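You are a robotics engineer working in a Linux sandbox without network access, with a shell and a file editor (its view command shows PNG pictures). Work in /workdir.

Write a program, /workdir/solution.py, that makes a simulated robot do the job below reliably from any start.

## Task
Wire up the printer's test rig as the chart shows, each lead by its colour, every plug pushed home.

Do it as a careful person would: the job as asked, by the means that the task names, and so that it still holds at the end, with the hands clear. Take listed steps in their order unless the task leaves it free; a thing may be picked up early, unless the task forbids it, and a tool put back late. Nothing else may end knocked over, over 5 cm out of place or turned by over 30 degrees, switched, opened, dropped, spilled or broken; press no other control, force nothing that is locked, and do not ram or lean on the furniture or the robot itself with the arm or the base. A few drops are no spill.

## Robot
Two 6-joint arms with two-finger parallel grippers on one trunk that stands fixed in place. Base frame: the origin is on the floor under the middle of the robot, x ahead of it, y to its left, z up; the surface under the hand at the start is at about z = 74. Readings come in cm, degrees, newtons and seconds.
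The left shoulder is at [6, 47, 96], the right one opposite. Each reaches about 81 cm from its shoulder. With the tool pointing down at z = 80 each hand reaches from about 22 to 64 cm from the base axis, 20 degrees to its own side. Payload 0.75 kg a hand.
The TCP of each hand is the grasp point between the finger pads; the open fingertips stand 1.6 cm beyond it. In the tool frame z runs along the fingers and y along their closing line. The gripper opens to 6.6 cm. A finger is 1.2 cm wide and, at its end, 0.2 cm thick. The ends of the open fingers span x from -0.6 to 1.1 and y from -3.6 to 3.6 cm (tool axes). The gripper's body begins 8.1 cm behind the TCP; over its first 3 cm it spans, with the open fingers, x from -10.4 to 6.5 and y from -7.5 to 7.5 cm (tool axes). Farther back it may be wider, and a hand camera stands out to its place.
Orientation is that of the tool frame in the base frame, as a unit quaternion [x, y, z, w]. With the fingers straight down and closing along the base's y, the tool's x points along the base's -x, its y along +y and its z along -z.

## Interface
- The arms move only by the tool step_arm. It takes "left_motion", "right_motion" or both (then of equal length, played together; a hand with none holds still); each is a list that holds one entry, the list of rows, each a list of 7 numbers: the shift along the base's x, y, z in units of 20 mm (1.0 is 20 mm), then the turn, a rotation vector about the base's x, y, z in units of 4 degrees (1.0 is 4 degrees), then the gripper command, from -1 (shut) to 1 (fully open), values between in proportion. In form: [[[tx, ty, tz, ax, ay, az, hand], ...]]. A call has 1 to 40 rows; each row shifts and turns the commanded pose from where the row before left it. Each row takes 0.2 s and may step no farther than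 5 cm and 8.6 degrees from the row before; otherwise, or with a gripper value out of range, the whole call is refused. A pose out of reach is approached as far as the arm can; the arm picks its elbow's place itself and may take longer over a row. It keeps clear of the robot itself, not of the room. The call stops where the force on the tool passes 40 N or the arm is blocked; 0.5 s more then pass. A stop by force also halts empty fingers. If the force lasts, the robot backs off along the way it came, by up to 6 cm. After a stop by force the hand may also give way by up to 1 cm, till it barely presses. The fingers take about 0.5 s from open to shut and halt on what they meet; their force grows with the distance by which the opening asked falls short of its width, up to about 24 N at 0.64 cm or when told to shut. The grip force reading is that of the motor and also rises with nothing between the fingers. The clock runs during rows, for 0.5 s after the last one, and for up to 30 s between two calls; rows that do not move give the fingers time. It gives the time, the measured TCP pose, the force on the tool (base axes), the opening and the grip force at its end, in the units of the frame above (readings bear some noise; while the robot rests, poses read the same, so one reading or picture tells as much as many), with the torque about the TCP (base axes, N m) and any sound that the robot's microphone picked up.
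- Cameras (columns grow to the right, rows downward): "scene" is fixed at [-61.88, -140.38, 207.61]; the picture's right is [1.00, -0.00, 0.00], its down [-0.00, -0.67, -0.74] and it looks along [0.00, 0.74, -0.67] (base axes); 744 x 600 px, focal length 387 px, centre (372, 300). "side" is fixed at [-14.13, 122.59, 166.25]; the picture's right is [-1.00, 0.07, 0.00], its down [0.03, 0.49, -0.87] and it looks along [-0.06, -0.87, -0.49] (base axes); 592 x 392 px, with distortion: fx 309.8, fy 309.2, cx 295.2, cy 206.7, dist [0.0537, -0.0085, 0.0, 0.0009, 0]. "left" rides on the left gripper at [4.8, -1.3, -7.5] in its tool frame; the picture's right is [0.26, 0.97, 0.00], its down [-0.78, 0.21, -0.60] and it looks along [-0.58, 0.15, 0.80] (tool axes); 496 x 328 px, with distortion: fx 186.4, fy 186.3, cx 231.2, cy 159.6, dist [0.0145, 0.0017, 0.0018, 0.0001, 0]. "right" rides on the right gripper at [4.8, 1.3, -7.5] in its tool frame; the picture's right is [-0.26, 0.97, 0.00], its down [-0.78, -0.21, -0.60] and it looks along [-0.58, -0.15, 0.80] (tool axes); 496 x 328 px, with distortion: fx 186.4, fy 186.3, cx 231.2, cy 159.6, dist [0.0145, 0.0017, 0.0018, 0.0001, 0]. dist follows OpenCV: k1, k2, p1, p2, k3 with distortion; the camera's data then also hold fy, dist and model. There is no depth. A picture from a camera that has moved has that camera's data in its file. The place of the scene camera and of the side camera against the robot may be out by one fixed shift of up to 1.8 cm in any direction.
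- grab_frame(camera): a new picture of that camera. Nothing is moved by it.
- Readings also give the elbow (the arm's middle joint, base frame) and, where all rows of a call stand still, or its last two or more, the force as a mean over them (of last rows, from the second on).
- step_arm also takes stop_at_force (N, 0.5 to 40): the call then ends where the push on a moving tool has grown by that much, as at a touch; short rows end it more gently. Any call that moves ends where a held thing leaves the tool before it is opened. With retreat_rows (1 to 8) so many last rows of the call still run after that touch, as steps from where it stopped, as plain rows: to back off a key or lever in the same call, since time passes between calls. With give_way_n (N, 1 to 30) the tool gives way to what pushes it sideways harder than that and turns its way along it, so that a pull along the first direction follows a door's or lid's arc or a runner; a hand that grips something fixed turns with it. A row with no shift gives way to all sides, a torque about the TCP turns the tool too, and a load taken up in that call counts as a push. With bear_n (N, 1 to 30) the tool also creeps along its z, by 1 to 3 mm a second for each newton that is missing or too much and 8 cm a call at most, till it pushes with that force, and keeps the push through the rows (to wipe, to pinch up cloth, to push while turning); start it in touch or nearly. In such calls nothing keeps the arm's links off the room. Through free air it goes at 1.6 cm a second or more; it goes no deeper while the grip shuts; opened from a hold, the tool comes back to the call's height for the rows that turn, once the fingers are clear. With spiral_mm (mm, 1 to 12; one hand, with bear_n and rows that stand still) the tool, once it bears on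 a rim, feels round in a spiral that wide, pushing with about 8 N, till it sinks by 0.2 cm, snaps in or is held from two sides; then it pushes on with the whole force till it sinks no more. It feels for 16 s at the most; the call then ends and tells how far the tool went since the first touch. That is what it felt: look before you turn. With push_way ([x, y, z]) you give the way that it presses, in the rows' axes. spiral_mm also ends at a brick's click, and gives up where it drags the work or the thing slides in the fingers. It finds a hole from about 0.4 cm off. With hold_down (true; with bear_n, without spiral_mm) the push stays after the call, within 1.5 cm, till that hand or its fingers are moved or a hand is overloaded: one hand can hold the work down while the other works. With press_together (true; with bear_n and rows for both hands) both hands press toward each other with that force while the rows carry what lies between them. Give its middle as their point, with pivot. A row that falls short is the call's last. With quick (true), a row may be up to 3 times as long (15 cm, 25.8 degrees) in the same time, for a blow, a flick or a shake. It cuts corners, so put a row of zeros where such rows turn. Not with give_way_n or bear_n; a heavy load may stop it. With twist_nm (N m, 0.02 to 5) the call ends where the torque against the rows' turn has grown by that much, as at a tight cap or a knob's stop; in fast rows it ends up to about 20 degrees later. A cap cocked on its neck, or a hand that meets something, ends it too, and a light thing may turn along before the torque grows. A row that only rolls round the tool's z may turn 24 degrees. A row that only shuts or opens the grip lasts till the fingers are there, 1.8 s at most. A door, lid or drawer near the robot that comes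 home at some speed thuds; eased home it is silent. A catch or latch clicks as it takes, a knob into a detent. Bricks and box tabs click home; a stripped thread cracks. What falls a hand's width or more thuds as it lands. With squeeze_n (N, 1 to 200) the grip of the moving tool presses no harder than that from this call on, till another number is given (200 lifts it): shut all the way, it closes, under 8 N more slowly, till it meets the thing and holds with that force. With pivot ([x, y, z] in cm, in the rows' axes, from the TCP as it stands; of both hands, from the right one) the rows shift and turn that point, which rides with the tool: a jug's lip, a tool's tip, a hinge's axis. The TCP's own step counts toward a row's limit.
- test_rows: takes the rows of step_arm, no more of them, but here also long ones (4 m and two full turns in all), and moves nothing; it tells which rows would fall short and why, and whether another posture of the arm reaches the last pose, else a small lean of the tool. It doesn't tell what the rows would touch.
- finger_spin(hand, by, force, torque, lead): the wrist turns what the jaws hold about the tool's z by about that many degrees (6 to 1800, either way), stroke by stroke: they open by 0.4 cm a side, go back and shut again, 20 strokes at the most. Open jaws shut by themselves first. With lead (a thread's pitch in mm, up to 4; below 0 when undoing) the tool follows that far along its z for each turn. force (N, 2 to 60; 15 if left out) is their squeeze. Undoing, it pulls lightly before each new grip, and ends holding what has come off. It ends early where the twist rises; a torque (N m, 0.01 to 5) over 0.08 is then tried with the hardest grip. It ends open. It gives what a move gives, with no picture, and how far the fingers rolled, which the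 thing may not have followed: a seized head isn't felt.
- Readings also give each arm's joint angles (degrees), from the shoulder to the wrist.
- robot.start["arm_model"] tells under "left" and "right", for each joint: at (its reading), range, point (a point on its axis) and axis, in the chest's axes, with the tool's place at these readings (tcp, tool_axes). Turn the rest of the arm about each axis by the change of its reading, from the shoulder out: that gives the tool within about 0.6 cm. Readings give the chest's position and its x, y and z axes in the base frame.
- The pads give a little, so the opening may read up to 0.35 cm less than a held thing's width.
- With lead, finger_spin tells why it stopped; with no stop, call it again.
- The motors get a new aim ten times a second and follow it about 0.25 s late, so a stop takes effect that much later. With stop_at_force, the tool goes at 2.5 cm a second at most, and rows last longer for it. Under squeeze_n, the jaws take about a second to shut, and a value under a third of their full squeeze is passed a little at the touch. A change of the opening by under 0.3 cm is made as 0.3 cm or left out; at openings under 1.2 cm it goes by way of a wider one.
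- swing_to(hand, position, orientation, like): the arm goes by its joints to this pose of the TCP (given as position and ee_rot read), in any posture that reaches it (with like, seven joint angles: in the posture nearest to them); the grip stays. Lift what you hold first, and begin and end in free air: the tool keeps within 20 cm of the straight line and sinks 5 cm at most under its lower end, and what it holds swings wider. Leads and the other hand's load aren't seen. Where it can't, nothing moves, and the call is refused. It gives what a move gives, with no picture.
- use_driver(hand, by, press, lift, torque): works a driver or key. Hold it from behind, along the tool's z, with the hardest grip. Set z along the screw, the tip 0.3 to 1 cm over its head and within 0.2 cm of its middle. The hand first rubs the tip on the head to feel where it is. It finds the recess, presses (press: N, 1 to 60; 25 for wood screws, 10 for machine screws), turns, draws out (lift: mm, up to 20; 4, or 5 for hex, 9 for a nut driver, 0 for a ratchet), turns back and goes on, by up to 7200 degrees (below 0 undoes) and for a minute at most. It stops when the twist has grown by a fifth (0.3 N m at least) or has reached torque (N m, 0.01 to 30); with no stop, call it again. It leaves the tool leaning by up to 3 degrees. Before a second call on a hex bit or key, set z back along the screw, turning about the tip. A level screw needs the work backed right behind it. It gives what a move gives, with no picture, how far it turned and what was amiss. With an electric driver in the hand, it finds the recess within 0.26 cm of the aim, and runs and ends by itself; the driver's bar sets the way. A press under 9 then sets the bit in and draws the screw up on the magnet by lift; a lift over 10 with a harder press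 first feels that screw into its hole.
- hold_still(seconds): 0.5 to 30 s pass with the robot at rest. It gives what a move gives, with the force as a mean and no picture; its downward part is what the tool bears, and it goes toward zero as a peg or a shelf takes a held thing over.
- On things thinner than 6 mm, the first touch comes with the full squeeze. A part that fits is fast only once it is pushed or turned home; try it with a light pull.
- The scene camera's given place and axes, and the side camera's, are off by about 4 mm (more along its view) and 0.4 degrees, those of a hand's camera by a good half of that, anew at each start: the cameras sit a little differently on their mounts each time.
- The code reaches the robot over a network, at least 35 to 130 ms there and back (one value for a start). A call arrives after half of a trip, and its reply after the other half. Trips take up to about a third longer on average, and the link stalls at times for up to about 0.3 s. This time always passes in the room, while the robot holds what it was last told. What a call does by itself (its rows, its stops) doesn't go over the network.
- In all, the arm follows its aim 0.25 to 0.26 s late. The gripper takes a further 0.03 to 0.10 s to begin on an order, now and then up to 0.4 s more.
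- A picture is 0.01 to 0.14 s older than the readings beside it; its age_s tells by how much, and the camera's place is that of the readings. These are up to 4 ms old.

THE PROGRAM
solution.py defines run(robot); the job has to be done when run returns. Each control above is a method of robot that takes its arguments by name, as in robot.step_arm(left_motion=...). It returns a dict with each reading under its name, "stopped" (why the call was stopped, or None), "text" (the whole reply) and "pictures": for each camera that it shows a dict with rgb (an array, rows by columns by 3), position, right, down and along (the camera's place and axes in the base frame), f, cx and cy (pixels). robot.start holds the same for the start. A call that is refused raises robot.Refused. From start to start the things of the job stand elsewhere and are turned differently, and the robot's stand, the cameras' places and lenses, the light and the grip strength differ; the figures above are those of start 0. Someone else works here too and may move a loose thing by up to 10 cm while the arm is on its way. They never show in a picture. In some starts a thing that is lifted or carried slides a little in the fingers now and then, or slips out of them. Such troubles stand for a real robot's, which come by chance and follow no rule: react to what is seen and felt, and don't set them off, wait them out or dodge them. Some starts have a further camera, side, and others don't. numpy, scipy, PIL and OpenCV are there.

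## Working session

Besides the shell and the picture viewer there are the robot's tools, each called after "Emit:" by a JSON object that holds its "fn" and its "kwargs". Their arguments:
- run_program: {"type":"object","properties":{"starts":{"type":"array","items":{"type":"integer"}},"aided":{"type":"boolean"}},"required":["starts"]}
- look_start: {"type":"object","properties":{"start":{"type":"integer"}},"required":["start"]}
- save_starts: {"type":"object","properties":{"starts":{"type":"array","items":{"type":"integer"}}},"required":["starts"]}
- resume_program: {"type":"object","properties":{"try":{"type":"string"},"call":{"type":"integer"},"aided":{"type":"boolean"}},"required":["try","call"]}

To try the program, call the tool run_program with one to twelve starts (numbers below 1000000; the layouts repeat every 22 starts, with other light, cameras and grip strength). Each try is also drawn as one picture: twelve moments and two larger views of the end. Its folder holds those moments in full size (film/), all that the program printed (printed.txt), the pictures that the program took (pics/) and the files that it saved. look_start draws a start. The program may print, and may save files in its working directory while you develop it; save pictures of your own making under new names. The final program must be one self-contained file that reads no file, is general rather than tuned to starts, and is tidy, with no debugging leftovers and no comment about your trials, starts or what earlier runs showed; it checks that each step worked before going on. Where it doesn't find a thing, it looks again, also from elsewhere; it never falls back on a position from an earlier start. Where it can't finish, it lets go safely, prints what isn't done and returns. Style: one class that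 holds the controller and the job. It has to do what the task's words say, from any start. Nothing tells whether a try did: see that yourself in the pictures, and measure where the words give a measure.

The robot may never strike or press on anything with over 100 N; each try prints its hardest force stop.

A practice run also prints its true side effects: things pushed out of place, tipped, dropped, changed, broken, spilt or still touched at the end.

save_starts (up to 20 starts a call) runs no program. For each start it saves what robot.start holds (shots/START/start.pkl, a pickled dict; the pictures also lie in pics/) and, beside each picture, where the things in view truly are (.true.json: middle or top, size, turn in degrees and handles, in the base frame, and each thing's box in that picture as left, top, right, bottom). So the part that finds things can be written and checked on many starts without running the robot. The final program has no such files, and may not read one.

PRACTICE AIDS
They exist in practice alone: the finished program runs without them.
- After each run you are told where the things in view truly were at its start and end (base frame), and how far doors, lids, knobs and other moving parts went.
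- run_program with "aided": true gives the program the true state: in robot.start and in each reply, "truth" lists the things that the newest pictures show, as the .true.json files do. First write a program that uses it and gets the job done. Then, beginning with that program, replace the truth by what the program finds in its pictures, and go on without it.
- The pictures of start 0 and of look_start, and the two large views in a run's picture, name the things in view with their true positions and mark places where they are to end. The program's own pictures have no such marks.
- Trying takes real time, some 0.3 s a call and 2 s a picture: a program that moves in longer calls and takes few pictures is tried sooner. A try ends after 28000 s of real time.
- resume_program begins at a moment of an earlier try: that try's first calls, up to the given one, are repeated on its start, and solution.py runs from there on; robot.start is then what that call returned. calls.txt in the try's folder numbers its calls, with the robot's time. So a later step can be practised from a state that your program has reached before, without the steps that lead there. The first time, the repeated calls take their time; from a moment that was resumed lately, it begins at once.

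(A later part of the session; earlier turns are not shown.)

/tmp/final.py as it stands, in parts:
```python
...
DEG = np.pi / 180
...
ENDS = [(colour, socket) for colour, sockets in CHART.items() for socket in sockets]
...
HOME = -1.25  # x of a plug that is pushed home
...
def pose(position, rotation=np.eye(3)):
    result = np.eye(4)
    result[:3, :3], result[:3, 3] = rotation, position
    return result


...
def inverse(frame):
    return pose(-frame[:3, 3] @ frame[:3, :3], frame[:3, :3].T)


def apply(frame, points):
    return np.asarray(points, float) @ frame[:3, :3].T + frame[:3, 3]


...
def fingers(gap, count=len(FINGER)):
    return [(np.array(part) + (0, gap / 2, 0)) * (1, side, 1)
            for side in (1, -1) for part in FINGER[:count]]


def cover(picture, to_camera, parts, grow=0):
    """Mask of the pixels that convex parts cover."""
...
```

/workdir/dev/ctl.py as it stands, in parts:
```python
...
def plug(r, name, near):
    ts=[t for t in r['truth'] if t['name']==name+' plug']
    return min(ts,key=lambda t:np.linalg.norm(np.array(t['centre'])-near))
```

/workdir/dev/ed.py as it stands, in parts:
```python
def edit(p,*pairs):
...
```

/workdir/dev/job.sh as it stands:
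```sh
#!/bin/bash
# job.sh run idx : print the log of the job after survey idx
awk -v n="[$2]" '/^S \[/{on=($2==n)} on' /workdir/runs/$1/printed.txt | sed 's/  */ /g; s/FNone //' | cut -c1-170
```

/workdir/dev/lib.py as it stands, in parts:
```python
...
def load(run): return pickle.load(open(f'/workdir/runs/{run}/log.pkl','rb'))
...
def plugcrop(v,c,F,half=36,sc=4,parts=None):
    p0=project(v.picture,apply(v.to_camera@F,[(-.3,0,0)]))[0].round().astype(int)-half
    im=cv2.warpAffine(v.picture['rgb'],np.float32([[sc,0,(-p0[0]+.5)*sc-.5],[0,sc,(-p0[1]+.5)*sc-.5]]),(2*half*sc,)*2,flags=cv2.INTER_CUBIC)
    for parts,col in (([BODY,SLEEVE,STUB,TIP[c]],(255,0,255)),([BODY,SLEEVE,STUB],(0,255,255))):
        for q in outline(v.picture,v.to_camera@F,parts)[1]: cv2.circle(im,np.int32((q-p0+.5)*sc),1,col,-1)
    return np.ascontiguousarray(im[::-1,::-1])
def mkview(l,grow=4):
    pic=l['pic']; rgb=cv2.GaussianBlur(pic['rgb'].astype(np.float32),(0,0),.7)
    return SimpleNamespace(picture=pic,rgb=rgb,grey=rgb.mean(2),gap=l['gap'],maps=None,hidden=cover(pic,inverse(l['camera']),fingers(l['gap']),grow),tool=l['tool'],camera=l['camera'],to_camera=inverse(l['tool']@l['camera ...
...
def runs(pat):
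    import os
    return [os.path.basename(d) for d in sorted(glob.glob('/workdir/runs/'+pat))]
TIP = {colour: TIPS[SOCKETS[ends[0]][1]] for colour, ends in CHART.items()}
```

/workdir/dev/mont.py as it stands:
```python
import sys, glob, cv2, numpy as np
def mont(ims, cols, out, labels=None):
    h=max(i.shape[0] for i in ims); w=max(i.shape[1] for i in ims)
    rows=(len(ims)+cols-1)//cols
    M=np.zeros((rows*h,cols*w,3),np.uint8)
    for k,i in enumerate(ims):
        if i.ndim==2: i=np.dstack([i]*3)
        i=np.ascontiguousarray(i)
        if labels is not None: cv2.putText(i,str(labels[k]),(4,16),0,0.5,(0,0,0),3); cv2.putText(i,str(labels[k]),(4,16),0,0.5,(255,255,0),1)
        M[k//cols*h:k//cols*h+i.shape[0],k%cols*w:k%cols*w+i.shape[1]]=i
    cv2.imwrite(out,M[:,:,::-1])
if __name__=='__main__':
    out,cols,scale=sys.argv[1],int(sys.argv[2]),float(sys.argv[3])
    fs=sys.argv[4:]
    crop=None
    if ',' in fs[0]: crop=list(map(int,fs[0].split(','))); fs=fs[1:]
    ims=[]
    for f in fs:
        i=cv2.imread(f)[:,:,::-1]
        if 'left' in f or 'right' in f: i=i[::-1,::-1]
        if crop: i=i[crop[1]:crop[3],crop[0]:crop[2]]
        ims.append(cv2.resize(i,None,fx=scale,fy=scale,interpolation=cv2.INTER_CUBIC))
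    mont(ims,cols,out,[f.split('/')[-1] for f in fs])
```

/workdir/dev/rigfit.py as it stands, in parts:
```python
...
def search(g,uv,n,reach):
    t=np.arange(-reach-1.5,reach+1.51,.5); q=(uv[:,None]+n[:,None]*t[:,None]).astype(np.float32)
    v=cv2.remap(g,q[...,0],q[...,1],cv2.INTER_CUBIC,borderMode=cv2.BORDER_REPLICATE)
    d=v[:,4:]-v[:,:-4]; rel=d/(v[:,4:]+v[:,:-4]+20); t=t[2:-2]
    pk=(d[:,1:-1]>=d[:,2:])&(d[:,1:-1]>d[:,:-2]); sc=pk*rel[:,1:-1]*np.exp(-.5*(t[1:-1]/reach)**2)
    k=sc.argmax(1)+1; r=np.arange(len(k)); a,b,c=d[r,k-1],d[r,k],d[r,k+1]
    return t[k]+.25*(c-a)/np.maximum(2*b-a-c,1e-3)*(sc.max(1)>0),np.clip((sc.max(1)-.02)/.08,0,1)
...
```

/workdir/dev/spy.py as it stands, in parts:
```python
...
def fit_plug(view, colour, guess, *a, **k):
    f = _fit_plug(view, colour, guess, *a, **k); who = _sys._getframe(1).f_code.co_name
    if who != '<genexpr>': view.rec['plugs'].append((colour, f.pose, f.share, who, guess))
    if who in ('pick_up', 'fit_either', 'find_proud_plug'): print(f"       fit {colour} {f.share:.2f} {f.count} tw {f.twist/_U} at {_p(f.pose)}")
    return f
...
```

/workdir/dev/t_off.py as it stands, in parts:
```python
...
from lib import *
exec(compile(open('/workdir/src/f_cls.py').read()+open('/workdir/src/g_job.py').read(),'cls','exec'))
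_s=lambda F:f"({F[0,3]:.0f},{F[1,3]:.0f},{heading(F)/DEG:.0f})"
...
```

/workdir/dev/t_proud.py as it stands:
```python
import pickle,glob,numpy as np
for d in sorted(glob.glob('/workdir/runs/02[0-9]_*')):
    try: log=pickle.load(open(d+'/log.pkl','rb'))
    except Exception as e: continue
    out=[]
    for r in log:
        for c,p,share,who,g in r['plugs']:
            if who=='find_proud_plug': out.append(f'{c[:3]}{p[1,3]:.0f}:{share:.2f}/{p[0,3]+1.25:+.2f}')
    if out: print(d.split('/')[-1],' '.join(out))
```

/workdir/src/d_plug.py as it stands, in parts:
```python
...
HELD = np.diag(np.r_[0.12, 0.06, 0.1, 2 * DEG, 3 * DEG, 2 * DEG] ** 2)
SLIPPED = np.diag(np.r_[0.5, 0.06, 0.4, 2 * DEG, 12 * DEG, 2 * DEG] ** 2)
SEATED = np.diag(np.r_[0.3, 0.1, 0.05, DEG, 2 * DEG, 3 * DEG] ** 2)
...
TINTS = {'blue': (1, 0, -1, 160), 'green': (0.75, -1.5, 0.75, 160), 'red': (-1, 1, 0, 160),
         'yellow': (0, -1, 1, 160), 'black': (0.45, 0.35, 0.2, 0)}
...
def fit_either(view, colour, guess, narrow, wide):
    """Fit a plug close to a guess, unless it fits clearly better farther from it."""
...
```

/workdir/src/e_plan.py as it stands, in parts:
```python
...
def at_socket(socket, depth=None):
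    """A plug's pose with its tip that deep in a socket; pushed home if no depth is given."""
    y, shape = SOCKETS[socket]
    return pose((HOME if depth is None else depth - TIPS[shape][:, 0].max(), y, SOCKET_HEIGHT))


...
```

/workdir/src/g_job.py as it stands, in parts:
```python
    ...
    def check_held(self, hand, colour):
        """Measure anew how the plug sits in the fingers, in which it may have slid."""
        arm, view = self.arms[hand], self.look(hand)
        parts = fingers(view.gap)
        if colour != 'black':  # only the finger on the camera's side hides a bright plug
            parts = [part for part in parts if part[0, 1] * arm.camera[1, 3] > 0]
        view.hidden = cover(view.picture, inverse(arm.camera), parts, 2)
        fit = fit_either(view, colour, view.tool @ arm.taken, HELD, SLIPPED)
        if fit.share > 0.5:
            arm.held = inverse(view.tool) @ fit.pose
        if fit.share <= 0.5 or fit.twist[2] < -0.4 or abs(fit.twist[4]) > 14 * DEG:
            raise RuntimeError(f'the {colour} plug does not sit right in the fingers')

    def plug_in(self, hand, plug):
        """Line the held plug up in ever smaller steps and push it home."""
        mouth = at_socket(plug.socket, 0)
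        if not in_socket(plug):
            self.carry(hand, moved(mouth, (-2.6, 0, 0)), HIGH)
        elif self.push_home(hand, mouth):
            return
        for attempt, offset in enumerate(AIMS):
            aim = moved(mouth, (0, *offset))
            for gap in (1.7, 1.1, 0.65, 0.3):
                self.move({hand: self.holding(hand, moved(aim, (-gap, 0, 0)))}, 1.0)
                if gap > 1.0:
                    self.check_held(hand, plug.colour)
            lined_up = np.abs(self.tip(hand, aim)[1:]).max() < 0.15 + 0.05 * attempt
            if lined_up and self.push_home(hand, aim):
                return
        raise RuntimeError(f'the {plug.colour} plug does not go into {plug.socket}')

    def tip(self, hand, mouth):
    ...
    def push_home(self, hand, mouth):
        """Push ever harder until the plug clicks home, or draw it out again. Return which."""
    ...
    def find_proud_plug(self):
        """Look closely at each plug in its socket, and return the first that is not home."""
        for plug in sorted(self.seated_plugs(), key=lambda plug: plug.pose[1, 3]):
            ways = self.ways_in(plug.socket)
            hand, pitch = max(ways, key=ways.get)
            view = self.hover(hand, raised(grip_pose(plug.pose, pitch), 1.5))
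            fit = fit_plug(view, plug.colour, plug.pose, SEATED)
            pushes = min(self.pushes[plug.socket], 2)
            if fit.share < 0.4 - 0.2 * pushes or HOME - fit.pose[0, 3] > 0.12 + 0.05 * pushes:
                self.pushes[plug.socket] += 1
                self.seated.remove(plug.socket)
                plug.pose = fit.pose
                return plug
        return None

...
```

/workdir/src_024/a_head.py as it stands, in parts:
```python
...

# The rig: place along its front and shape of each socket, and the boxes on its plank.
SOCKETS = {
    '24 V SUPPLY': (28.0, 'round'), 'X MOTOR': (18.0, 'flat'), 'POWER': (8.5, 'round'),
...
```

```bash
cd /workdir/dev; cat > t_hist.py <<'EOF'
from lib import *
r,sock=sys.argv[1],sys.argv[2]; L=load(r); col=[c for c,s in ENDS if s==sock][0]; home=at_socket(sock)
for i,l in enumerate(L):
    if sock not in l['seated']: continue
    v=mkview(l)
    if abs(v.eye[1]-home[1,3])<7.5 and l['tag'] in('survey','hover'):
        f=fit_plug(v,col,home,SEATED)
        if f.share>0.7 and f.count>20: print(i,l['tag'][0],'%.2f'%f.share,(f.twist/np.r_[1,1,1,DEG,DEG,DEG]).round(2)[[0,1,5]],end=' | ')
print()
EOF
python3 t_hist.py 025_start104 FAN; python3 t_hist.py 025_start101 '24 V SUPPLY'; cat t_end.py | head -30
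```

```text
97 s 1.00 [ 0.03 -0.03 -1.14] | 105 s 0.91 [ 0.02 -0.02  0.95] | 115 s 0.95 [ 0.01 -0.03 -0.21] | 141 s 1.00 [-0.08  0.1  -2.49] | 149 s 1.00 [-0.1   0.01 -1.57] | 159 s 1.00 [-0.11  0.06 -1.49] | 164 h 1.00 [-0.09  0.1  -3.07] | 
167 h 0.70 [-0.11 -0.14  0.17] | 175 h 0.79 [-0.22 -0.08  3.77] | 194 h 0.81 [-0.25 -0.13  3.27] | 212 h 0.82 [ 0.05 -0.01 -0.13] | 
from lib import *
ims=[];nm=[]
for r in sys.argv[1:]:
    L=load(r)
    for i in (-9,-6,-2): ims.append(np.ascontiguousarray(L[i]['pic']['rgb'][::-1,::-1])); nm.append(f'{r[4:]} {i}')
mont(ims,3,'/workdir/v/a.png',nm)
```

```bash
cd /workdir; for n in 69 88 97 134 179 198; do dev/job.sh 025_start106 $n | grep -A3 -E "check_held" | cut -c1-130 | head -4; done; echo =====; dev/job.sh 025_start101 44 | grep -E "fit|slide|P |gap" | cut -c1-140 | head -42
```

```text
 [72] check_held r rig 0.79 74 [-0. -0.02 0.03 -0.02 -0.02 0.09]
 fit green 0.36 15 tw [-0.04 -0.02 0.01 -0.34 -1.48 -0.32] at [-3.7 -1.4 3.76] ypr [-0.4 -2. 0.2]
 fit green 0.43 19 tw [-0.12 -0.01 0.05 -0.2 -1.71 -0.24] at [-3.77 -1.39 3.81] ypr [-0.3 -2.2 0.3]
Setback: the green plug does not sit right in the fingers.
 [91] check_held r rig 0.81 77 [ 0.05 -0.02 0. 0.05 0.01 0.11]
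 fit green 0.41 18 tw [-0.03 -0.01 0.1 0.07 -1.97 -0.05] at [-3.79 -1.83 3.62] ypr [-0. -2. 0.1]
 fit green 0.40 18 tw [-0.2 0.01 0.19 0.04 -1.93 -0.27] at [-3.96 -1.81 3.71] ypr [-0.2 -2. 0.1]
Setback: the green plug does not sit right in the fingers.
 [100] check_held r rig 0.79 67 [0.02 0. 0.01 0.03 0.03 0.19]
 fit green 0.44 20 tw [-0.11 -0.03 -0.01 -0.3 -0.54 0.57] at [-3.66 -1.69 3.81] ypr [ 0.2 -0.8 0.1]
 fit green 0.47 21 tw [-0.35 0.02 0.13 -0.41 1.87 0.09] at [-3.91 -1.65 3.96] ypr [-0.3 1.6 0. ]
Setback: the green plug does not sit right in the fingers.
 [137] check_held r rig 0.69 54 [-0.01 0.01 0.02 -0.11 -0.01 -0.01]
 fit green 0.16 6 tw [ 0.07 -0.05 0.15 0.53 1.7 0.54] at [-3.78 -1.7 3.57] ypr [0.5 1.8 0.5]
 fit green 0.17 7 tw [-0.18 -0.02 0.38 0.1 -4.42 0.05] at [-4.03 -1.67 3.81] ypr [ 0. -4.3 0.1]
Setback: the green plug does not sit right in the fingers.
 [182] check_held l rig 0.92 97 [ 0.02 0. -0.01 -0.06 -0.03 0.02]
 fit blue 0.41 15 tw [ 0.01 0. 0.05 -0.05 -0.83 0. ] at [-3.81 4.9 3.54] ypr [ 0.1 -1.4 -0. ]
 fit blue 0.41 15 tw [ 0.01 0. 0.05 0.08 -1.34 -0.19] at [-3.81 4.9 3.54] ypr [-0.1 -1.9 0.1]
Setback: the blue plug does not sit right in the fingers.
 [201] check_held r rig 0.72 47 [ 0.04 -0. -0. 0.03 -0.03 0.01]
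 fit green 0.73 33 tw [-0.17 0. -0.11 0.6 1.89 -0.2 ] at [-4.03 -1.86 3.11] ypr [-0.4 2.2 0.5]
 fit green 0.74 34 tw [-0.31 0.03 -0.03 0.24 3.34 -0.33] at [-4.17 -1.83 3.19] ypr [-0.6 3.6 0.1]
 plug_in err [ 0.03 -0.01 0.02] [-0.2 0. -0.4] f [-8.1, -12.7, 3.2] g 1.48 tip [-1.07 -0.04 -0.01]
=====
 fit green 0.98 55 tw [ 0.01 0.04 -0.02 -0.54 0.32 0.17] at [-9.48 -3.98 0.58] ypr [40.5 0.7 -0.5]
 fit green 1.00 56 tw [ 0.02 0.01 -0.02 -0.45 -0.07 -0.07] at [-9.48 -3.98 0.57] ypr [40.5 0.9 -0.5]
P r40 skew-0.3
 fit green 1.00 58 tw [ 0.01 -0. 0. -0.41 0.36 -0.42] at [-9.47 -3.98 0.58] ypr [40. 1.4 -0.5]
 gap 0.0 1.5
 fit green 0.73 27 tw [0.14 0.06 0.1 0.29 0.39 0.72] at [-3.92 -1.02 3.88] ypr [1.1 0.1 0.6]
 fit green 0.77 27 tw [ 0.33 0.03 0.01 0.45 -0.72 0.6 ] at [-3.73 -1.05 3.79] ypr [ 0.9 -1. 0.7]
 fit green 0.70 26 tw [ 0.14 0.06 0.1 0.55 -0.11 1.21] at [-3.22 -1.57 3.49] ypr [ 0.4 -0.4 0.5]
 fit green 0.72 26 tw [ 0.32 0.02 0.02 0.41 -1.32 1.11] at [-3.04 -1.6 3.41] ypr [ 0.3 -1.6 0.3]
 slide F1 err [-0.51 0.2 0.04] [-0.2 0.4 0.1] f [-15.3, -15.6, 7.3] g 1.5 tip [-0.22 0.2 -0.01]
 slide F5 err [-0.48 0.25 0.03] [-0.3 0.5 -0.1] f [-21.0, -13.9, 7.6] g 1.5 tip [-0.19 0.24 -0.03]
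 slide F9 err [-0.15 0.13 0.01] [-0.1 -0. 0.2] f [-7.4, 9.6, 1.5] g 1.47 tip [ 0.15 0.14 -0.02]
 slide F0 err [-0.02 -0.02 0.02] [ 0.1 0.1 -0.4] f [-5.2, -7.8, 1.6] g 1.47 tip [ 0.14 0.1 -0. ]
P miss9
 fit green 0.73 27 tw [ 0.14 0.06 0.12 0.24 -1.84 -0.11] at [-3.76 -1.82 3.3 ] ypr [-1.5 -1.5 -0.3]
 fit green 0.79 30 tw [ 0.35 0.01 0.02 0.28 -3.69 0.26] at [-3.55 -1.87 3.2 ] ypr [-1.1 -3.4 -0.2]
 fit green 0.81 30 tw [ 0.14 0.05 0.11 0.15 -1.6 0.29] at [-3.09 -1.69 3.37] ypr [ 0.3 -0.1 -0. ]
 fit green 0.82 31 tw [ 0.34 0.01 0.02 0.58 -3.54 0.46] at [-2.89 -1.74 3.28] ypr [ 0.4 -2. 0.4]
 slide F1 err [-0.56 0.25 -0.09] [-0.2 0.5 0.3] f [-12.8, -12.5, 3.2] g 1.47 tip [-0.27 0.26 -0.19]
 slide F5 err [-0.55 0.35 -0.12] [ 0.2 0.6 -0.1] f [-20.3, -14.4, 5.1] g 1.47 tip [-0.26 0.35 -0.23]
 slide F9 err [-0.56 0.38 -0.16] [0.1 0.6 0.1] f [-10.9, 6.2, 0.9] g 1.47 tip [-0.27 0.39 -0.27]
 slide F0 err [-0.27 0.16 -0.3 ] [-0.2 0.5 0.3] f [6.3, 13.1, -4.9] g 1.47 tip [-0.28 0.18 -0.41]
P miss9
 fit green 0.81 30 tw [ 0.14 0.05 0.11 0.05 -1.39 -0.04] at [-3.67 -1.65 3.35] ypr [-0.3 0.3 -0. ]
 fit green 0.81 30 tw [ 0.33 0.01 0.02 0.04 -2.93 0.15] at [-3.49 -1.69 3.26] ypr [-0.1 -1.2 -0. ]
 fit green 0.78 29 tw [ 0.14 0.06 0.12 0.4 -1.62 0.36] at [-3.09 -1.56 3.3 ] ypr [ 0.6 -0.4 0.6]
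 fit green 0.79 30 tw [ 0.33 0.02 0.03 0.36 -3.39 0.55] at [-2.9 -1.6 3.2] ypr [ 0.8 -2.2 0.5]
 slide F1 err [-0.54 0.19 -0.22] [-0. 0.6 0.3] f [-13.8, -13.0, 3.8] g 1.47 tip [-0.25 0.2 -0.47]
 slide F5 err [-0.54 0.24 -0.23] [-0. 0.5 -0.1] f [-9.7, -1.1, 3.0] g 1.47 tip [-0.25 0.23 -0.47]
 slide F9 err [-0.53 0.27 -0.24] [-0.3 0.4 0.2] f [-17.0, -2.6, -0.1] g 1.47 tip [-0.24 0.27 -0.48]
 slide F0 err [-0.28 0.01 -0.37] [-0.3 -0.1 0.4] f [5.1, 8.0, -4.7] g 1.47 tip [-0.28 0.02 -0.59]
P miss9
 fit green 0.81 30 tw [ 0.14 0.05 0.12 0.21 -1.49 0.18] at [-3.8 -1.74 3.62] ypr [-0.1 0. -0.2]
 fit green 0.84 32 tw [ 0.33 0.01 0.03 0.33 -3.2 0.34] at [-3.62 -1.78 3.53] ypr [ 0.1 -1.7 -0.1]
 fit green 0.78 29 tw [ 0.14 0.05 0.12 0.38 -1.56 -0.04] at [-3.2 -1.61 3.37] ypr [-0.2 -0.1 -0. ]
 fit green 0.82 31 tw [ 0.31 0.01 0.04 0.22 -2.71 0.2 ] at [-3.03 -1.65 3.29] ypr [ 0. -1.3 -0.2]
 slide F1 err [-0.45 0.14 -0.04] [-0.2 0.2 0.1] f [-13.8, -14.3, 4.6] g 1.47 tip [-0.15 0.14 0.1 ]
 slide F5 err [-0.32 0.08 -0.04] [-0.1 0.2 0.2] f [-16.4, -10.6, 4.9] g 1.47 tip [-0.02 0.09 0.1 ]
 slide F9 err [-0.17 0.11 -0.03] [0.2 0. 0.2] f [-12.7, -0.4, 2.0] g 1.47 tip [0.13 0.12 0.12]
 slide F0 err [ 0. -0.04 -0.01] [-0.2 -0.1 -0.2] f [-6.7, -8.7, 2.3] g 1.47 tip [0.14 0.06 0.11]
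P miss9
 fit green 0.76 28 tw [ 0.14 0.05 0.11 0.42 -0.9 0.05] at [-3.84 -1.47 3.37] ypr [-0.1 0.6 0.1]
```

```bash
cd /workdir/dev; sed -n 1,60p lib.py
```

```text
import glob,pickle,time,sys,warnings,json
for f in sorted(glob.glob('/workdir/src/[a-e]_*.py')): exec(compile(open(f).read(),f,'exec'))
from mont import mont
np.set_printoptions(precision=2,suppress=True,linewidth=190)
def load(run): return pickle.load(open(f'/workdir/runs/{run}/log.pkl','rb'))
def shot(s): return pickle.load(open(f'/workdir/shots/{s}/start.pkl','rb'))
def tp(r,h): return pose(r[h+'_position'],Rotation.from_quat(r[h+'_ee_rot']).as_matrix())
def NOM(h): s=SIDES[h]; return pose([4.77,-1.28*s,-7.53],turn('ZXZ',(-90-15*s)*DEG,36.6*DEG,np.pi))
def gray(pic): return cv2.GaussianBlur(pic['rgb'].astype(np.float32).mean(2),(0,0),.7)
def dots(pic,px,sc=2,col=(0,255,255),im=None):
    if im is None: im=cv2.resize(pic['rgb'],None,fx=sc,fy=sc,interpolation=cv2.INTER_CUBIC)
    for q in px: cv2.circle(im,np.int32((q+.5)*sc),1,col,-1)
    return im
def views(sel=lambda r,k,l:True):
    import os
    CAL=pickle.load(open('/workdir/dev/cal.pkl','rb')); D=pickle.load(open('/workdir/dev/err.pkl','rb')); U=np.r_[1,1,1,DEG,DEG,DEG]
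    for r in sorted({k[0] for k in CAL}):
        L=load(r); st=pickle.load(open(f'/workdir/runs/{r}/start.pkl','rb')); ch=pose(st['chest position'],np.transpose(st['chest axes']))
        sd=np.r_[np.array([.5,.3,.3,1.6,1.1,2.2])*DEG,U*[.05,.05,.15,.15,.15,.15],.3,.2,.05]; ft=lambda R,J: np.c_[J,np.kron(np.eye(2),R[:3,:3]),np.eye(6)[:,:3]]*sd; co={}
        for h in SIDES:
            V=D[r,h]
            if len(V)<4: continue
            F=np.vstack([ft(v['R'],v['J']) for v in V]); K=F@F.T+np.kron(np.eye(len(V)),np.diag((U*[.03,.03,.03,.07,.1,.07])**2))
            for i,v in enumerate(V): K[6*i:6*i+6,6*i:6*i+6]+=v['P']*2
            co[h]=F.T@np.linalg.solve(K,np.concatenate([v['e'] for v in V]))
        for k,l in enumerate(L):
            h=l['cam']
            if h not in co or not sel(r,k,l): continue
            X,T,O=CAL[r,k]; R,J=forward(st['arm_model'][h],l['q']); R=moved(ch@R,-O); T=moved(R,ft(R,J)@co[h]); P=[]
            for t in l['truth']:
                if 'plug' in t['name']:
                    c=t['name'].split()[0]; F=pose(np.array(t['centre'])-O,turn('Z',(t['yaw']+90)*DEG))@pose((1.2-t['size'][2]/2,0,0)); P.append((c,F))
            yield SimpleNamespace(run=r,k=k,tag=l['tag'],hand=h,picture=l['pic'],rgb=cv2.GaussianBlur(l['pic']['rgb'].astype(np.float32),(0,0),.7),grey=gray(l['pic']),hidden=cover(l['pic'],inverse(X),fingers(l['gap']),4),gap=l['gap'],tool=T,to_camera=inverse(T@X),truth=P,camera=X)
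def plugcrop(v,c,F,half=36,sc=4,parts=None):
    p0=project(v.picture,apply(v.to_camera@F,[(-.3,0,0)]))[0].round().astype(int)-half
    im=cv2.warpAffine(v.picture['rgb'],np.float32([[sc,0,(-p0[0]+.5)*sc-.5],[0,sc,(-p0[1]+.5)*sc-.5]]),(2*half*sc,)*2,flags=cv2.INTER_CUBIC)
    for parts,col in (([BODY,SLEEVE,STUB,TIP[c]],(255,0,255)),([BODY,SLEEVE,STUB],(0,255,255))):
        for q in outline(v.picture,v.to_camera@F,parts)[1]: cv2.circle(im,np.int32((q-p0+.5)*sc),1,col,-1)
    return np.ascontiguousarray(im[::-1,::-1])
def mkview(l,grow=4):
    pic=l['pic']; rgb=cv2.GaussianBlur(pic['rgb'].astype(np.float32),(0,0),.7)
    return SimpleNamespace(picture=pic,rgb=rgb,grey=rgb.mean(2),gap=l['gap'],maps=None,hidden=cover(pic,inverse(l['camera']),fingers(l['gap']),grow),tool=l['tool'],camera=l['camera'],to_camera=inverse(l['tool']@l['camera']),eye=(l['tool']@l['camera'])[:3,3])
U=np.r_[1,1,1,DEG,DEG,DEG]
def mapped(M): return np.abs(M['blue'])+np.abs(M['red'])>=1
def runs(pat):
    import os
    return [os.path.basename(d) for d in sorted(glob.glob('/workdir/runs/'+pat))]
TIP = {colour: TIPS[SOCKETS[ends[0]][1]] for colour, ends in CHART.items()}
```

```bash
cd /workdir/dev; cat > t_held.py <<'EOF'
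from lib import *
ims=[];nm=[]
for r,idx in (('025_start106',(72,91,137,182,201)),('025_start101',(47,48,50)),('025_start94',(34,)),('025_start96',(42,))):
    L=load(r)
    for i in idx:
        l=L[i]; v=mkview(l); c,F,sh,who,g=l['plugs'][0]
        ims.append(plugcrop(v,c,F,half=32,sc=4)); nm.append(f'{r[9:]} {i} {sh:.2f}')
mont(ims,5,'/workdir/v/a.png',nm)
EOF
python3 t_held.py
```

```text
(no output)
```

View /workdir/v/a.png

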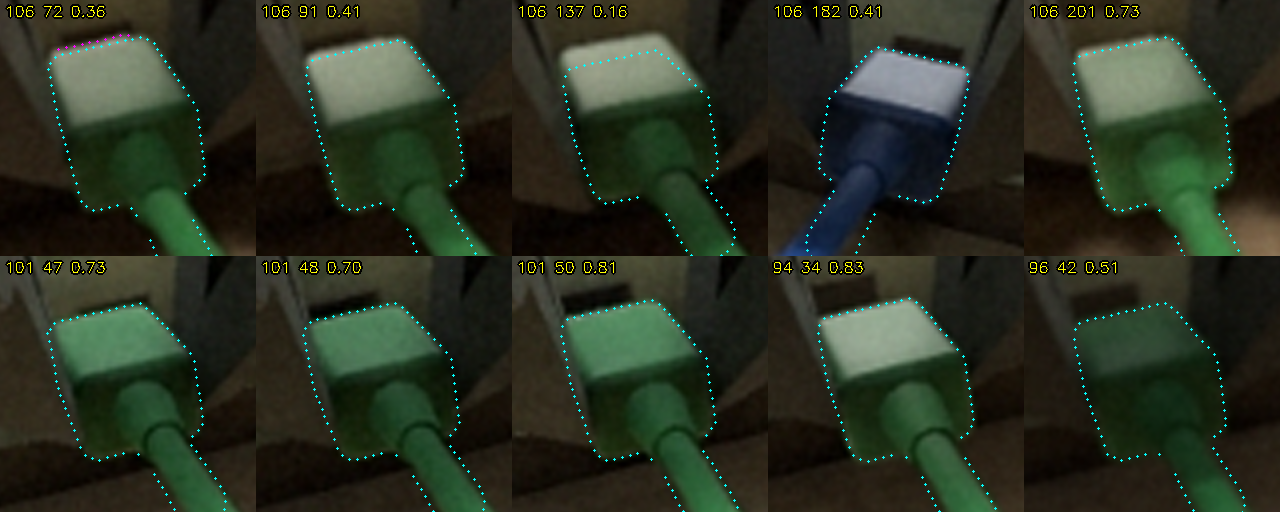

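```bash
cd /workdir/dev; cat > t_held2.py <<'EOF'
from lib import *
import re
D=[]
for r in runs('02[45]_*'):
    L=load(r); last=None; tip=None; fin={}
    for line in open(f'/workdir/runs/{r}/printed.txt'):
        if m:=re.match(r'\s+\[(\d+)\] check_held',line): last=int(m[1])
        if line.startswith('J '): last=None
        if m:=re.search(r'slide F0 .*tip \[(.*)\]',line): tip=np.array(m[1].split(),float)
        if line.startswith('P IN') and last: fin[last]=tip
    for i,l in enumerate(L):
        if l['tag']!='check_held': continue
        v=mkview(l); c,F,sh,who,g=l['plugs'][0]; parts=fingers(v.gap)
        if len(l['plugs'])>1 and l['plugs'][1][2]>sh+.12: F=l['plugs'][1][1]
        if c!='black': parts=[p for p in parts if p[0,1]*l['camera'][1,3]>0]
        v.hidden=cover(v.picture,inverse(l['camera']),parts,2); v.rgb=v.grey=None
        n=TIP[c][:,0].max(); t=fin.get(i)
        true=None if t is None else apply(F,(n,0,0))-(t-(n-.03,0,0))
        D.append((r,i,c,v,g,true))
pickle.dump(D,open('held.pkl','wb')); print(len(D))
EOF
python3 t_held2.py; cat > t_held3.py <<'EOF'
import lib
from lib import *
D=pickle.load(open('held.pkl','rb')); old=lib.contrast
for d in D: d[3].rgb=cv2.GaussianBlur(d[3].picture['rgb'].astype(np.float32),(0,0),.7); d[3].grey=d[3].rgb.mean(2)
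def logc(g,k,o=8):
    def f(v,c):
        l=np.log(v.rgb+o); return 160+g*(cv2.transform(l,np.float32([TINTS[c][:3]]))-k*(l.mean(2)-4))
    return f
def lin(g,k):
    def f(v,c): return np.maximum(160+g*(cv2.transform(v.rgb,np.float32([TINTS[c][:3]]))-k*(v.grey-40)),0)
    return f
def ex(g,k):
    def f(v,c): return 500*np.exp(g/160*(cv2.transform(v.rgb,np.float32([TINTS[c][:3]]))-k*(v.grey-40)))
    return f
for name,f in dict(old=old,ex2_0=ex(2,0),ex2_15=ex(2,.15),ex2_3=ex(2,.3),ex15_3=ex(1.5,.3),ex2_5=ex(2,.5),log60_3=logc(60,.3),log100_3_30=logc(100,.3,30)).items():
    lib.contrast=f; print(name)
    for cs in (('green','blue'),('red','yellow'))+((('black',),) if name=='old' else ()):
        S=[];E=[]
        for r,i,c,v,g,true in D:
            if c not in cs: continue
            fit=fit_either(v,c,g,HELD,SLIPPED); S.append(fit.share)
            if true is not None: E.append(apply(fit.pose,(TIP[c][:,0].max(),0,0))-true)
        E=np.array(E); print('   ',cs[0],np.sort(S)[:6],'med %.2f'%np.median(S),'err',E.mean(0),(E.std(0)*10),np.abs(E).max(0))
EOF
python3 t_held3.py
```

```text
546
old
    green [0.16 0.36 0.41 0.41 0.44 0.51] med 1.00 err [-1.15  0.02 -0.03] [0.52 0.51 0.34] [1.44 0.11 0.09]
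    red [0.75 0.79 0.82 0.84 0.9  0.93] med 1.00 err [-1.15 -0.04 -0.04] [0.43 0.41 0.33] [1.24 0.12 0.12]
    black [0.38 0.53 0.53 0.59 0.61 0.64] med 0.96 err [-1.16  0.01 -0.04] [0.43 0.34 0.31] [1.3  0.08 0.13]
ex2_0
    green [0.84 0.85 0.87 0.87 0.87 0.87] med 1.00 err [-1.19  0.02  0.02] [0.49 0.49 0.33] [1.45 0.1  0.1 ]
    red [0.89 0.92 0.93 0.94 0.94 0.94] med 1.00 err [-1.18 -0.04  0.02] [0.41 0.42 0.31] [1.29 0.13 0.09]
ex2_15
    green [0.74 0.82 0.83 0.83 0.84 0.84] med 1.00 err [-1.19  0.02  0.04] [0.48 0.44 0.52] [1.45 0.1  0.28]
    red [0.89 0.9  0.9  0.91 0.92 0.92] med 1.00 err [-1.19 -0.03  0.03] [0.41 0.4  0.33] [1.29 0.11 0.1 ]
ex2_3
    green [0.64 0.65 0.68 0.68 0.7  0.7 ] med 0.94 err [-1.19  0.03  0.11] [0.57 0.47 1.36] [1.45 0.14 0.71]
    red [0.63 0.76 0.79 0.79 0.82 0.82] med 0.98 err [-1.19 -0.03  0.04] [0.43 0.43 0.5 ] [1.29 0.14 0.35]
ex15_3
    green [0.56 0.6  0.6  0.63 0.67 0.68] med 0.94 err [-1.19  0.03  0.09] [0.58 0.48 1.41] [1.45 0.13 0.65]
    red [0.67 0.68 0.73 0.77 0.8  0.8 ] med 0.98 err [-1.18 -0.03  0.02] [0.42 0.43 0.51] [1.28 0.16 0.36]
ex2_5
    green [0.55 0.57 0.57 0.61 0.63 0.64] med 0.88 err [-1.19  0.03  0.15] [0.69 0.59 1.65] [1.45 0.16 0.57]
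    red [0.63 0.66 0.66 0.67 0.67 0.67] med 0.91 err [-1.19 -0.04  0.03] [0.45 0.58 1.03] [1.29 0.18 0.38]
log60_3
    green [0.35 0.49 0.57 0.57 0.58 0.58] med 0.82 err [-1.18  0.03 -0.05] [0.68 1.08 1.28] [1.46 0.2  0.43]
    red [0.39 0.46 0.5  0.54 0.55 0.57] med 0.73 err [-1.18 -0.12 -0.1 ] [0.49 0.96 0.62] [1.33 0.26 0.21]
log100_3_30
    green [0.69 0.73 0.73 0.74 0.75 0.75] med 0.90 err [-1.17  0.03 -0.06] [0.54 0.95 1.13] [1.45 0.18 0.35]
    red [0.69 0.7  0.7  0.73 0.73 0.74] med 0.84 err [-1.18 -0.1  -0.11] [0.46 0.82 0.46] [1.29 0.21 0.21]
```

```bash
cd /workdir/dev; cat > t_held4.py <<'EOF'
import lib
from lib import *
D=pickle.load(open('held.pkl','rb'))
for d in D: d[3].raw=cv2.GaussianBlur(d[3].picture['rgb'].astype(np.float32),(0,0),.7)
def fit(v,c,g,gain): v.rgb=v.raw*gain; return fit_either(v,c,g,HELD,SLIPPED)
base=[fit(v,c,g,1) for r,i,c,v,g,t in D]; weak=[k for k,f in enumerate(base) if f.share<.8]; print(len(weak),Counter(D[k][2] for k in weak))
for gain in (1,2,3):
    for cs in (('green','blue','red','yellow'),('black',)):
        S=[];E=[];W=[]
        for k in weak:
            r,i,c,v,g,true=D[k]
            if c not in cs: continue
            f=fit(v,c,g,gain); S.append(f.share)
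            if true is not None: E.append(apply(f.pose,(TIP[c][:,0].max(),0,0))-true+(1.15,0,0))
        for r,i,c,v,g,true in D[::5]:
            if c=='black' and 'red' in cs: W+=[fit(v,o,g,gain).share for o in ('green','blue','red','yellow')]
        E=np.array(E); print(gain,cs[0],np.sort(S)[:6],'med %.2f'%np.median(S),len(E),'err',E.mean(0),(E.std(0)*10),np.abs(E).max(0),'wrong colour',np.percentile(W,[50,90,100]) if W else '')
for r,i,c,v,g,true in D:
    if r=='025_start101' and i in (47,48,50) or r=='025_start106' and i in (72,91,137,182,201):
        print(i,*[f'{(f:=fit(v,c,g,gain)).share:.2f} {f.twist/U}' for gain in (2,3)])
EOF
python3 t_held4.py
```

```text
53 Counter({'black': 23, 'green': 22, 'blue': 6, 'yellow': 2})
1 green [0.16 0.36 0.41 0.41 0.44 0.51] med 0.71 9 err [-0.05 -0.01  0.01] [1.23 0.55 0.34] [0.29 0.12 0.06] wrong colour [0.   0.32 0.84]
1 black [0.38 0.53 0.53 0.59 0.61 0.64] med 0.67 7 err [-0.03  0.03 -0.04] [0.46 0.18 0.54] [0.12 0.05 0.13] wrong colour 
2 green [0.86 0.88 0.89 0.89 0.89 0.89] med 0.97 9 err [-0.05 -0.01  0.  ] [1.11 0.54 0.37] [0.28 0.12 0.06] wrong colour [0.   0.78 0.95]
2 black [0.53 0.53 0.59 0.64 0.65 0.65] med 0.67 7 err [-0.03  0.02 -0.04] [0.46 0.18 0.54] [0.12 0.05 0.12] wrong colour 
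3 green [0.89 0.89 0.89 0.9  0.92 0.92] med 0.96 9 err [-0.05 -0.01  0.  ] [1.07 0.56 0.39] [0.27 0.12 0.06] wrong colour [0.   0.93 1.  ]
3 black [0.53 0.53 0.61 0.64 0.64 0.64] med 0.68 7 err [-0.03  0.03 -0.04] [0.46 0.18 0.56] [0.12 0.05 0.13] wrong colour 
47 0.97 [ 0.16  0.06  0.09 -0.53  0.46  0.21] 0.95 [ 0.16  0.06  0.1  -0.97 -0.46  0.  ]
48 0.92 [ 0.16  0.06  0.1   0.06 -0.12  0.99] 0.89 [ 0.16  0.06  0.1  -0.09 -0.75  0.72]
50 0.92 [ 0.16  0.05  0.1   0.29 -2.13  0.24] 0.95 [ 0.17  0.04  0.11 -0.24 -3.43 -0.06]
72 0.98 [-0.06 -0.01  0.02 -0.43 -1.33 -0.52] 0.98 [-0.06 -0.01  0.02 -0.47 -1.27 -0.54]
91 0.98 [-0.05 -0.01  0.11 -0.04 -2.14 -0.06] 0.98 [-0.05 -0.01  0.11 -0.13 -2.14 -0.09]
137 0.92 [ 0.01 -0.06  0.3   0.64 -4.78 -0.68] 0.95 [ 0.   -0.06  0.3   0.82 -5.05 -0.8 ]
182 0.86 [ 0.01  0.    0.05  0.12 -0.8  -0.02] 0.89 [ 0.   -0.    0.05  0.23 -0.78  0.03]
201 0.98 [-0.18  0.01 -0.11  1.05  2.56 -0.35] 0.98 [-0.19  0.   -0.11  1.34  2.39 -0.43]
```

```bash
cd /workdir; cp -r src src_025; cd dev; cat > /tmp/e.py <<'EOF'
from ed import edit
edit('src/g_job.py',
('''        fit = fit_either(view, colour, view.tool @ arm.taken, HELD, SLIPPED)
        if fit.share > 0.5:
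''','''        fit = fit_either(view, colour, view.tool @ arm.taken, HELD, SLIPPED)
        if fit.share < 0.8:  # glare or the fingers' shadow may have taken the colour out of it
            view.rgb *= 2
            fit = fit_either(view, colour, view.tool @ arm.taken, HELD, SLIPPED)
        if fit.share > 0.5:
'''),
('''            if lined_up and self.push_home(hand, aim):
                return
''','''            if lined_up and self.push_home(hand, aim):
                return
            self.arms[hand].taken = self.arms[hand].held
'''),
('''            pushes = min(self.pushes[plug.socket], 2)
            if fit.share < 0.4 - 0.2 * pushes or HOME - fit.pose[0, 3] > 0.12 + 0.05 * pushes:
''','''            pushes = min(self.pushes[plug.socket], 4)  # each firm push makes the doubt smaller
            if fit.share < 0.4 - 0.2 * pushes or HOME - fit.pose[0, 3] > 0.04 * (1 + pushes):
'''))
EOF
PYTHONPATH=. python3 /tmp/e.py; python3 t_proud.py | grep ^025 | sed -E 's/[a-z]{3}-?[0-9]+:[0-9.]+\///g'; ls ../v | head -40; ls | grep -i chart
```

```text
025_start101 +0.03 +0.01 +0.01 +0.02 +0.01 -0.06 +0.01 +0.03 +0.02 -0.25 +0.03 +0.02 +0.01 +0.03 -0.02 -0.05 +0.01 +0.02 +0.02 +0.05
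025_start104 -0.09 +0.01 +0.00 -0.00 -0.01 -0.02 +0.02 +0.04 +0.02 +0.03
025_start105 +0.01 +0.03 +0.01 +0.02 +0.01 -0.04 +0.03 +0.02 +0.02 +0.03
025_start106 +0.02 +0.02 +0.02 +0.00 +0.01 +0.01 +0.04 +0.02 +0.03 +0.01
025_start107 +0.04 +0.02 +0.01 +0.04 -0.03 -0.02 +0.02 +0.03 +0.03 +0.04
025_start108 +0.01 +0.01 +0.03 +0.00 +0.01 -0.01 +0.01 +0.04 +0.02 +0.05
025_start109 +0.04 +0.03 -0.03 +0.02 +0.03 -0.01 +0.04 +0.04 +0.05 +0.04
025_start88 +0.03 +0.03 +0.02 +0.03 -0.00 +0.01 +0.03 +0.04 +0.05 -0.02
025_start91 +0.04 +0.01 +0.02 -0.06 -0.01 +0.03 +0.03 +0.04 +0.05 +0.05
025_start93 +0.06 +0.04 +0.02 +0.04 +0.03 +0.03 +0.03 +0.05 +0.04 +0.06
025_start94 +0.04 +0.02 +0.02 +0.00 -0.04 -0.03 +0.01 +0.02 +0.02 +0.04
025_start96 +0.05 +0.03 +0.03 -0.02 -0.05 +0.01 +0.04 +0.07 +0.05 +0.07
a.png
b.png
scenes.png
starts0.png
starts1.png
starts2.png
t_chart.py
```

```bash
cd /workdir/dev; cat > t_click.py <<'EOF'
import re,glob,numpy as np
np.set_printoptions(precision=2,suppress=True,linewidth=190)
B={};A={}
for p in sorted(glob.glob('/workdir/runs/02[45]_*/printed.txt')):
    seq=[];snap=False
    for line in open(p):
        if line.startswith('J '): c=line[2:5]; seq=[]
        if '!!' in line and 'snap' in line: snap=True
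        if m:=re.search(r'slide F(-?\d+) .*tip \[(.*)\]',line): seq.append((int(m[1]),float(m[2].split()[0]),snap)); snap=False
        if line.startswith('P miss'): seq=[]
        if line.startswith('P IN') and 'silent' not in line:
            k=[i for i,s in enumerate(seq) if s[2]]
            if not k or k[0]==0: continue
            k=k[0]; g={'bla':'round','blu':'flat','gre':'flat'}.get(c,'tall')
            B.setdefault(g,[]).append(seq[-2][1]-seq[k-1][1]); A.setdefault(g,[]).append(seq[-2][1]-seq[k][1])
for g in B: print(g,len(B[g]),'short of the end without click',np.sort(B[g])[:8],'with click',np.sort(A[g])[-8:])
EOF
python3 t_click.py; cat t_chart.py | head -20
```

```text
flat 97 short of the end without click [0.33 0.4  0.4  0.4  0.4  0.4  0.42 0.42] with click [0.07 0.08 0.08 0.09 0.1  0.11 0.12 0.16]
tall 96 short of the end without click [0.19 0.19 0.22 0.39 0.4  0.4  0.4  0.4 ] with click [0.06 0.08 0.08 0.09 0.1  0.11 0.11 0.14]
round 48 short of the end without click [0.25 0.39 0.39 0.4  0.4  0.4  0.41 0.41] with click [0.04 0.05 0.06 0.07 0.07 0.08 0.1  0.14]
from lib import *
import os
pick={}
for d in sorted(glob.glob('/workdir/runs/01[569]*')+glob.glob('/workdir/runs/024*')):
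    if 'END seated 10' in open(d+'/printed.txt').read(): pick[int(d.split('start')[-1])%22]=os.path.basename(d)
ims=[];nm=[]
for k in sorted(pick):
    L=load(pick[k]); z,y=np.meshgrid(np.arange(26,0,-.1),np.arange(22,-22,-.1),indexing='ij')
    best=None
    for i in list(range(-10,0)):
        v=mkview(L[i]); G=np.dstack([22.35+0*y,y,z]); loc=apply(v.to_camera,G); px=project(v.picture,loc); ok=sample((v.hidden==0).astype(np.float32),px,0)>.9
        im=cv2.remap(v.picture['rgb'],*px.astype(np.float32).transpose(2,0,1),cv2.INTER_CUBIC)
        if best is None: best=np.full(y.shape,1e9); out=np.zeros(G.shape,np.uint8)
        d=np.abs(v.eye[1]-0.4*y); ok&=d<best; out[ok]=im[ok]; best[ok]=d[ok]
    ims.append(cv2.resize(out,None,fx=.85,fy=.85)); nm.append(pick[k][4:])
mont(ims,5,'/workdir/v/a.png',nm); print(len(ims))
```

```bash
cd /workdir/dev; cat > /tmp/e.py <<'EOF'
from ed import edit
edit('src/g_job.py',("> 0.04 * (1 + pushes):","> 0.06 + 0.03 * pushes:"))
edit('src/a_head.py',("# The rig: place along its front and shape of each socket, and the boxes on its plank.\n",
"# The rig: place along its front and shape of each socket, its wiring chart written out,\n# the size of each shape's hole, and the boxes on its plank.\n"))
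EOF
PYTHONPATH=. python3 /tmp/e.py; cd ..; cat src/[a-z]_*.py > solution.py; python3 -m py_compile solution.py; python3 -c "import solution"; python3 dev/lint.py solution.py | grep -v shadows; awk 'length>100{print FNR}' solution.py; wc solution.py; grep -nE "open\(|pickle|truth|imwrite|print\(" solution.py; cp solution.py final_026.py
```

```text
unused globals {'run', '_'}
unused methods {'__init__'} undefined attrs set() unread attrs set()
 1553  9837 79370 solution.py
1494:        print(f'Setback: {trouble}.')
1544:            print(f'Stopped: {trouble}.')
1547:                print(f'Not done: the {colour} lead is not plugged into {socket}.')
1549:            print('All leads are plugged in.')
```

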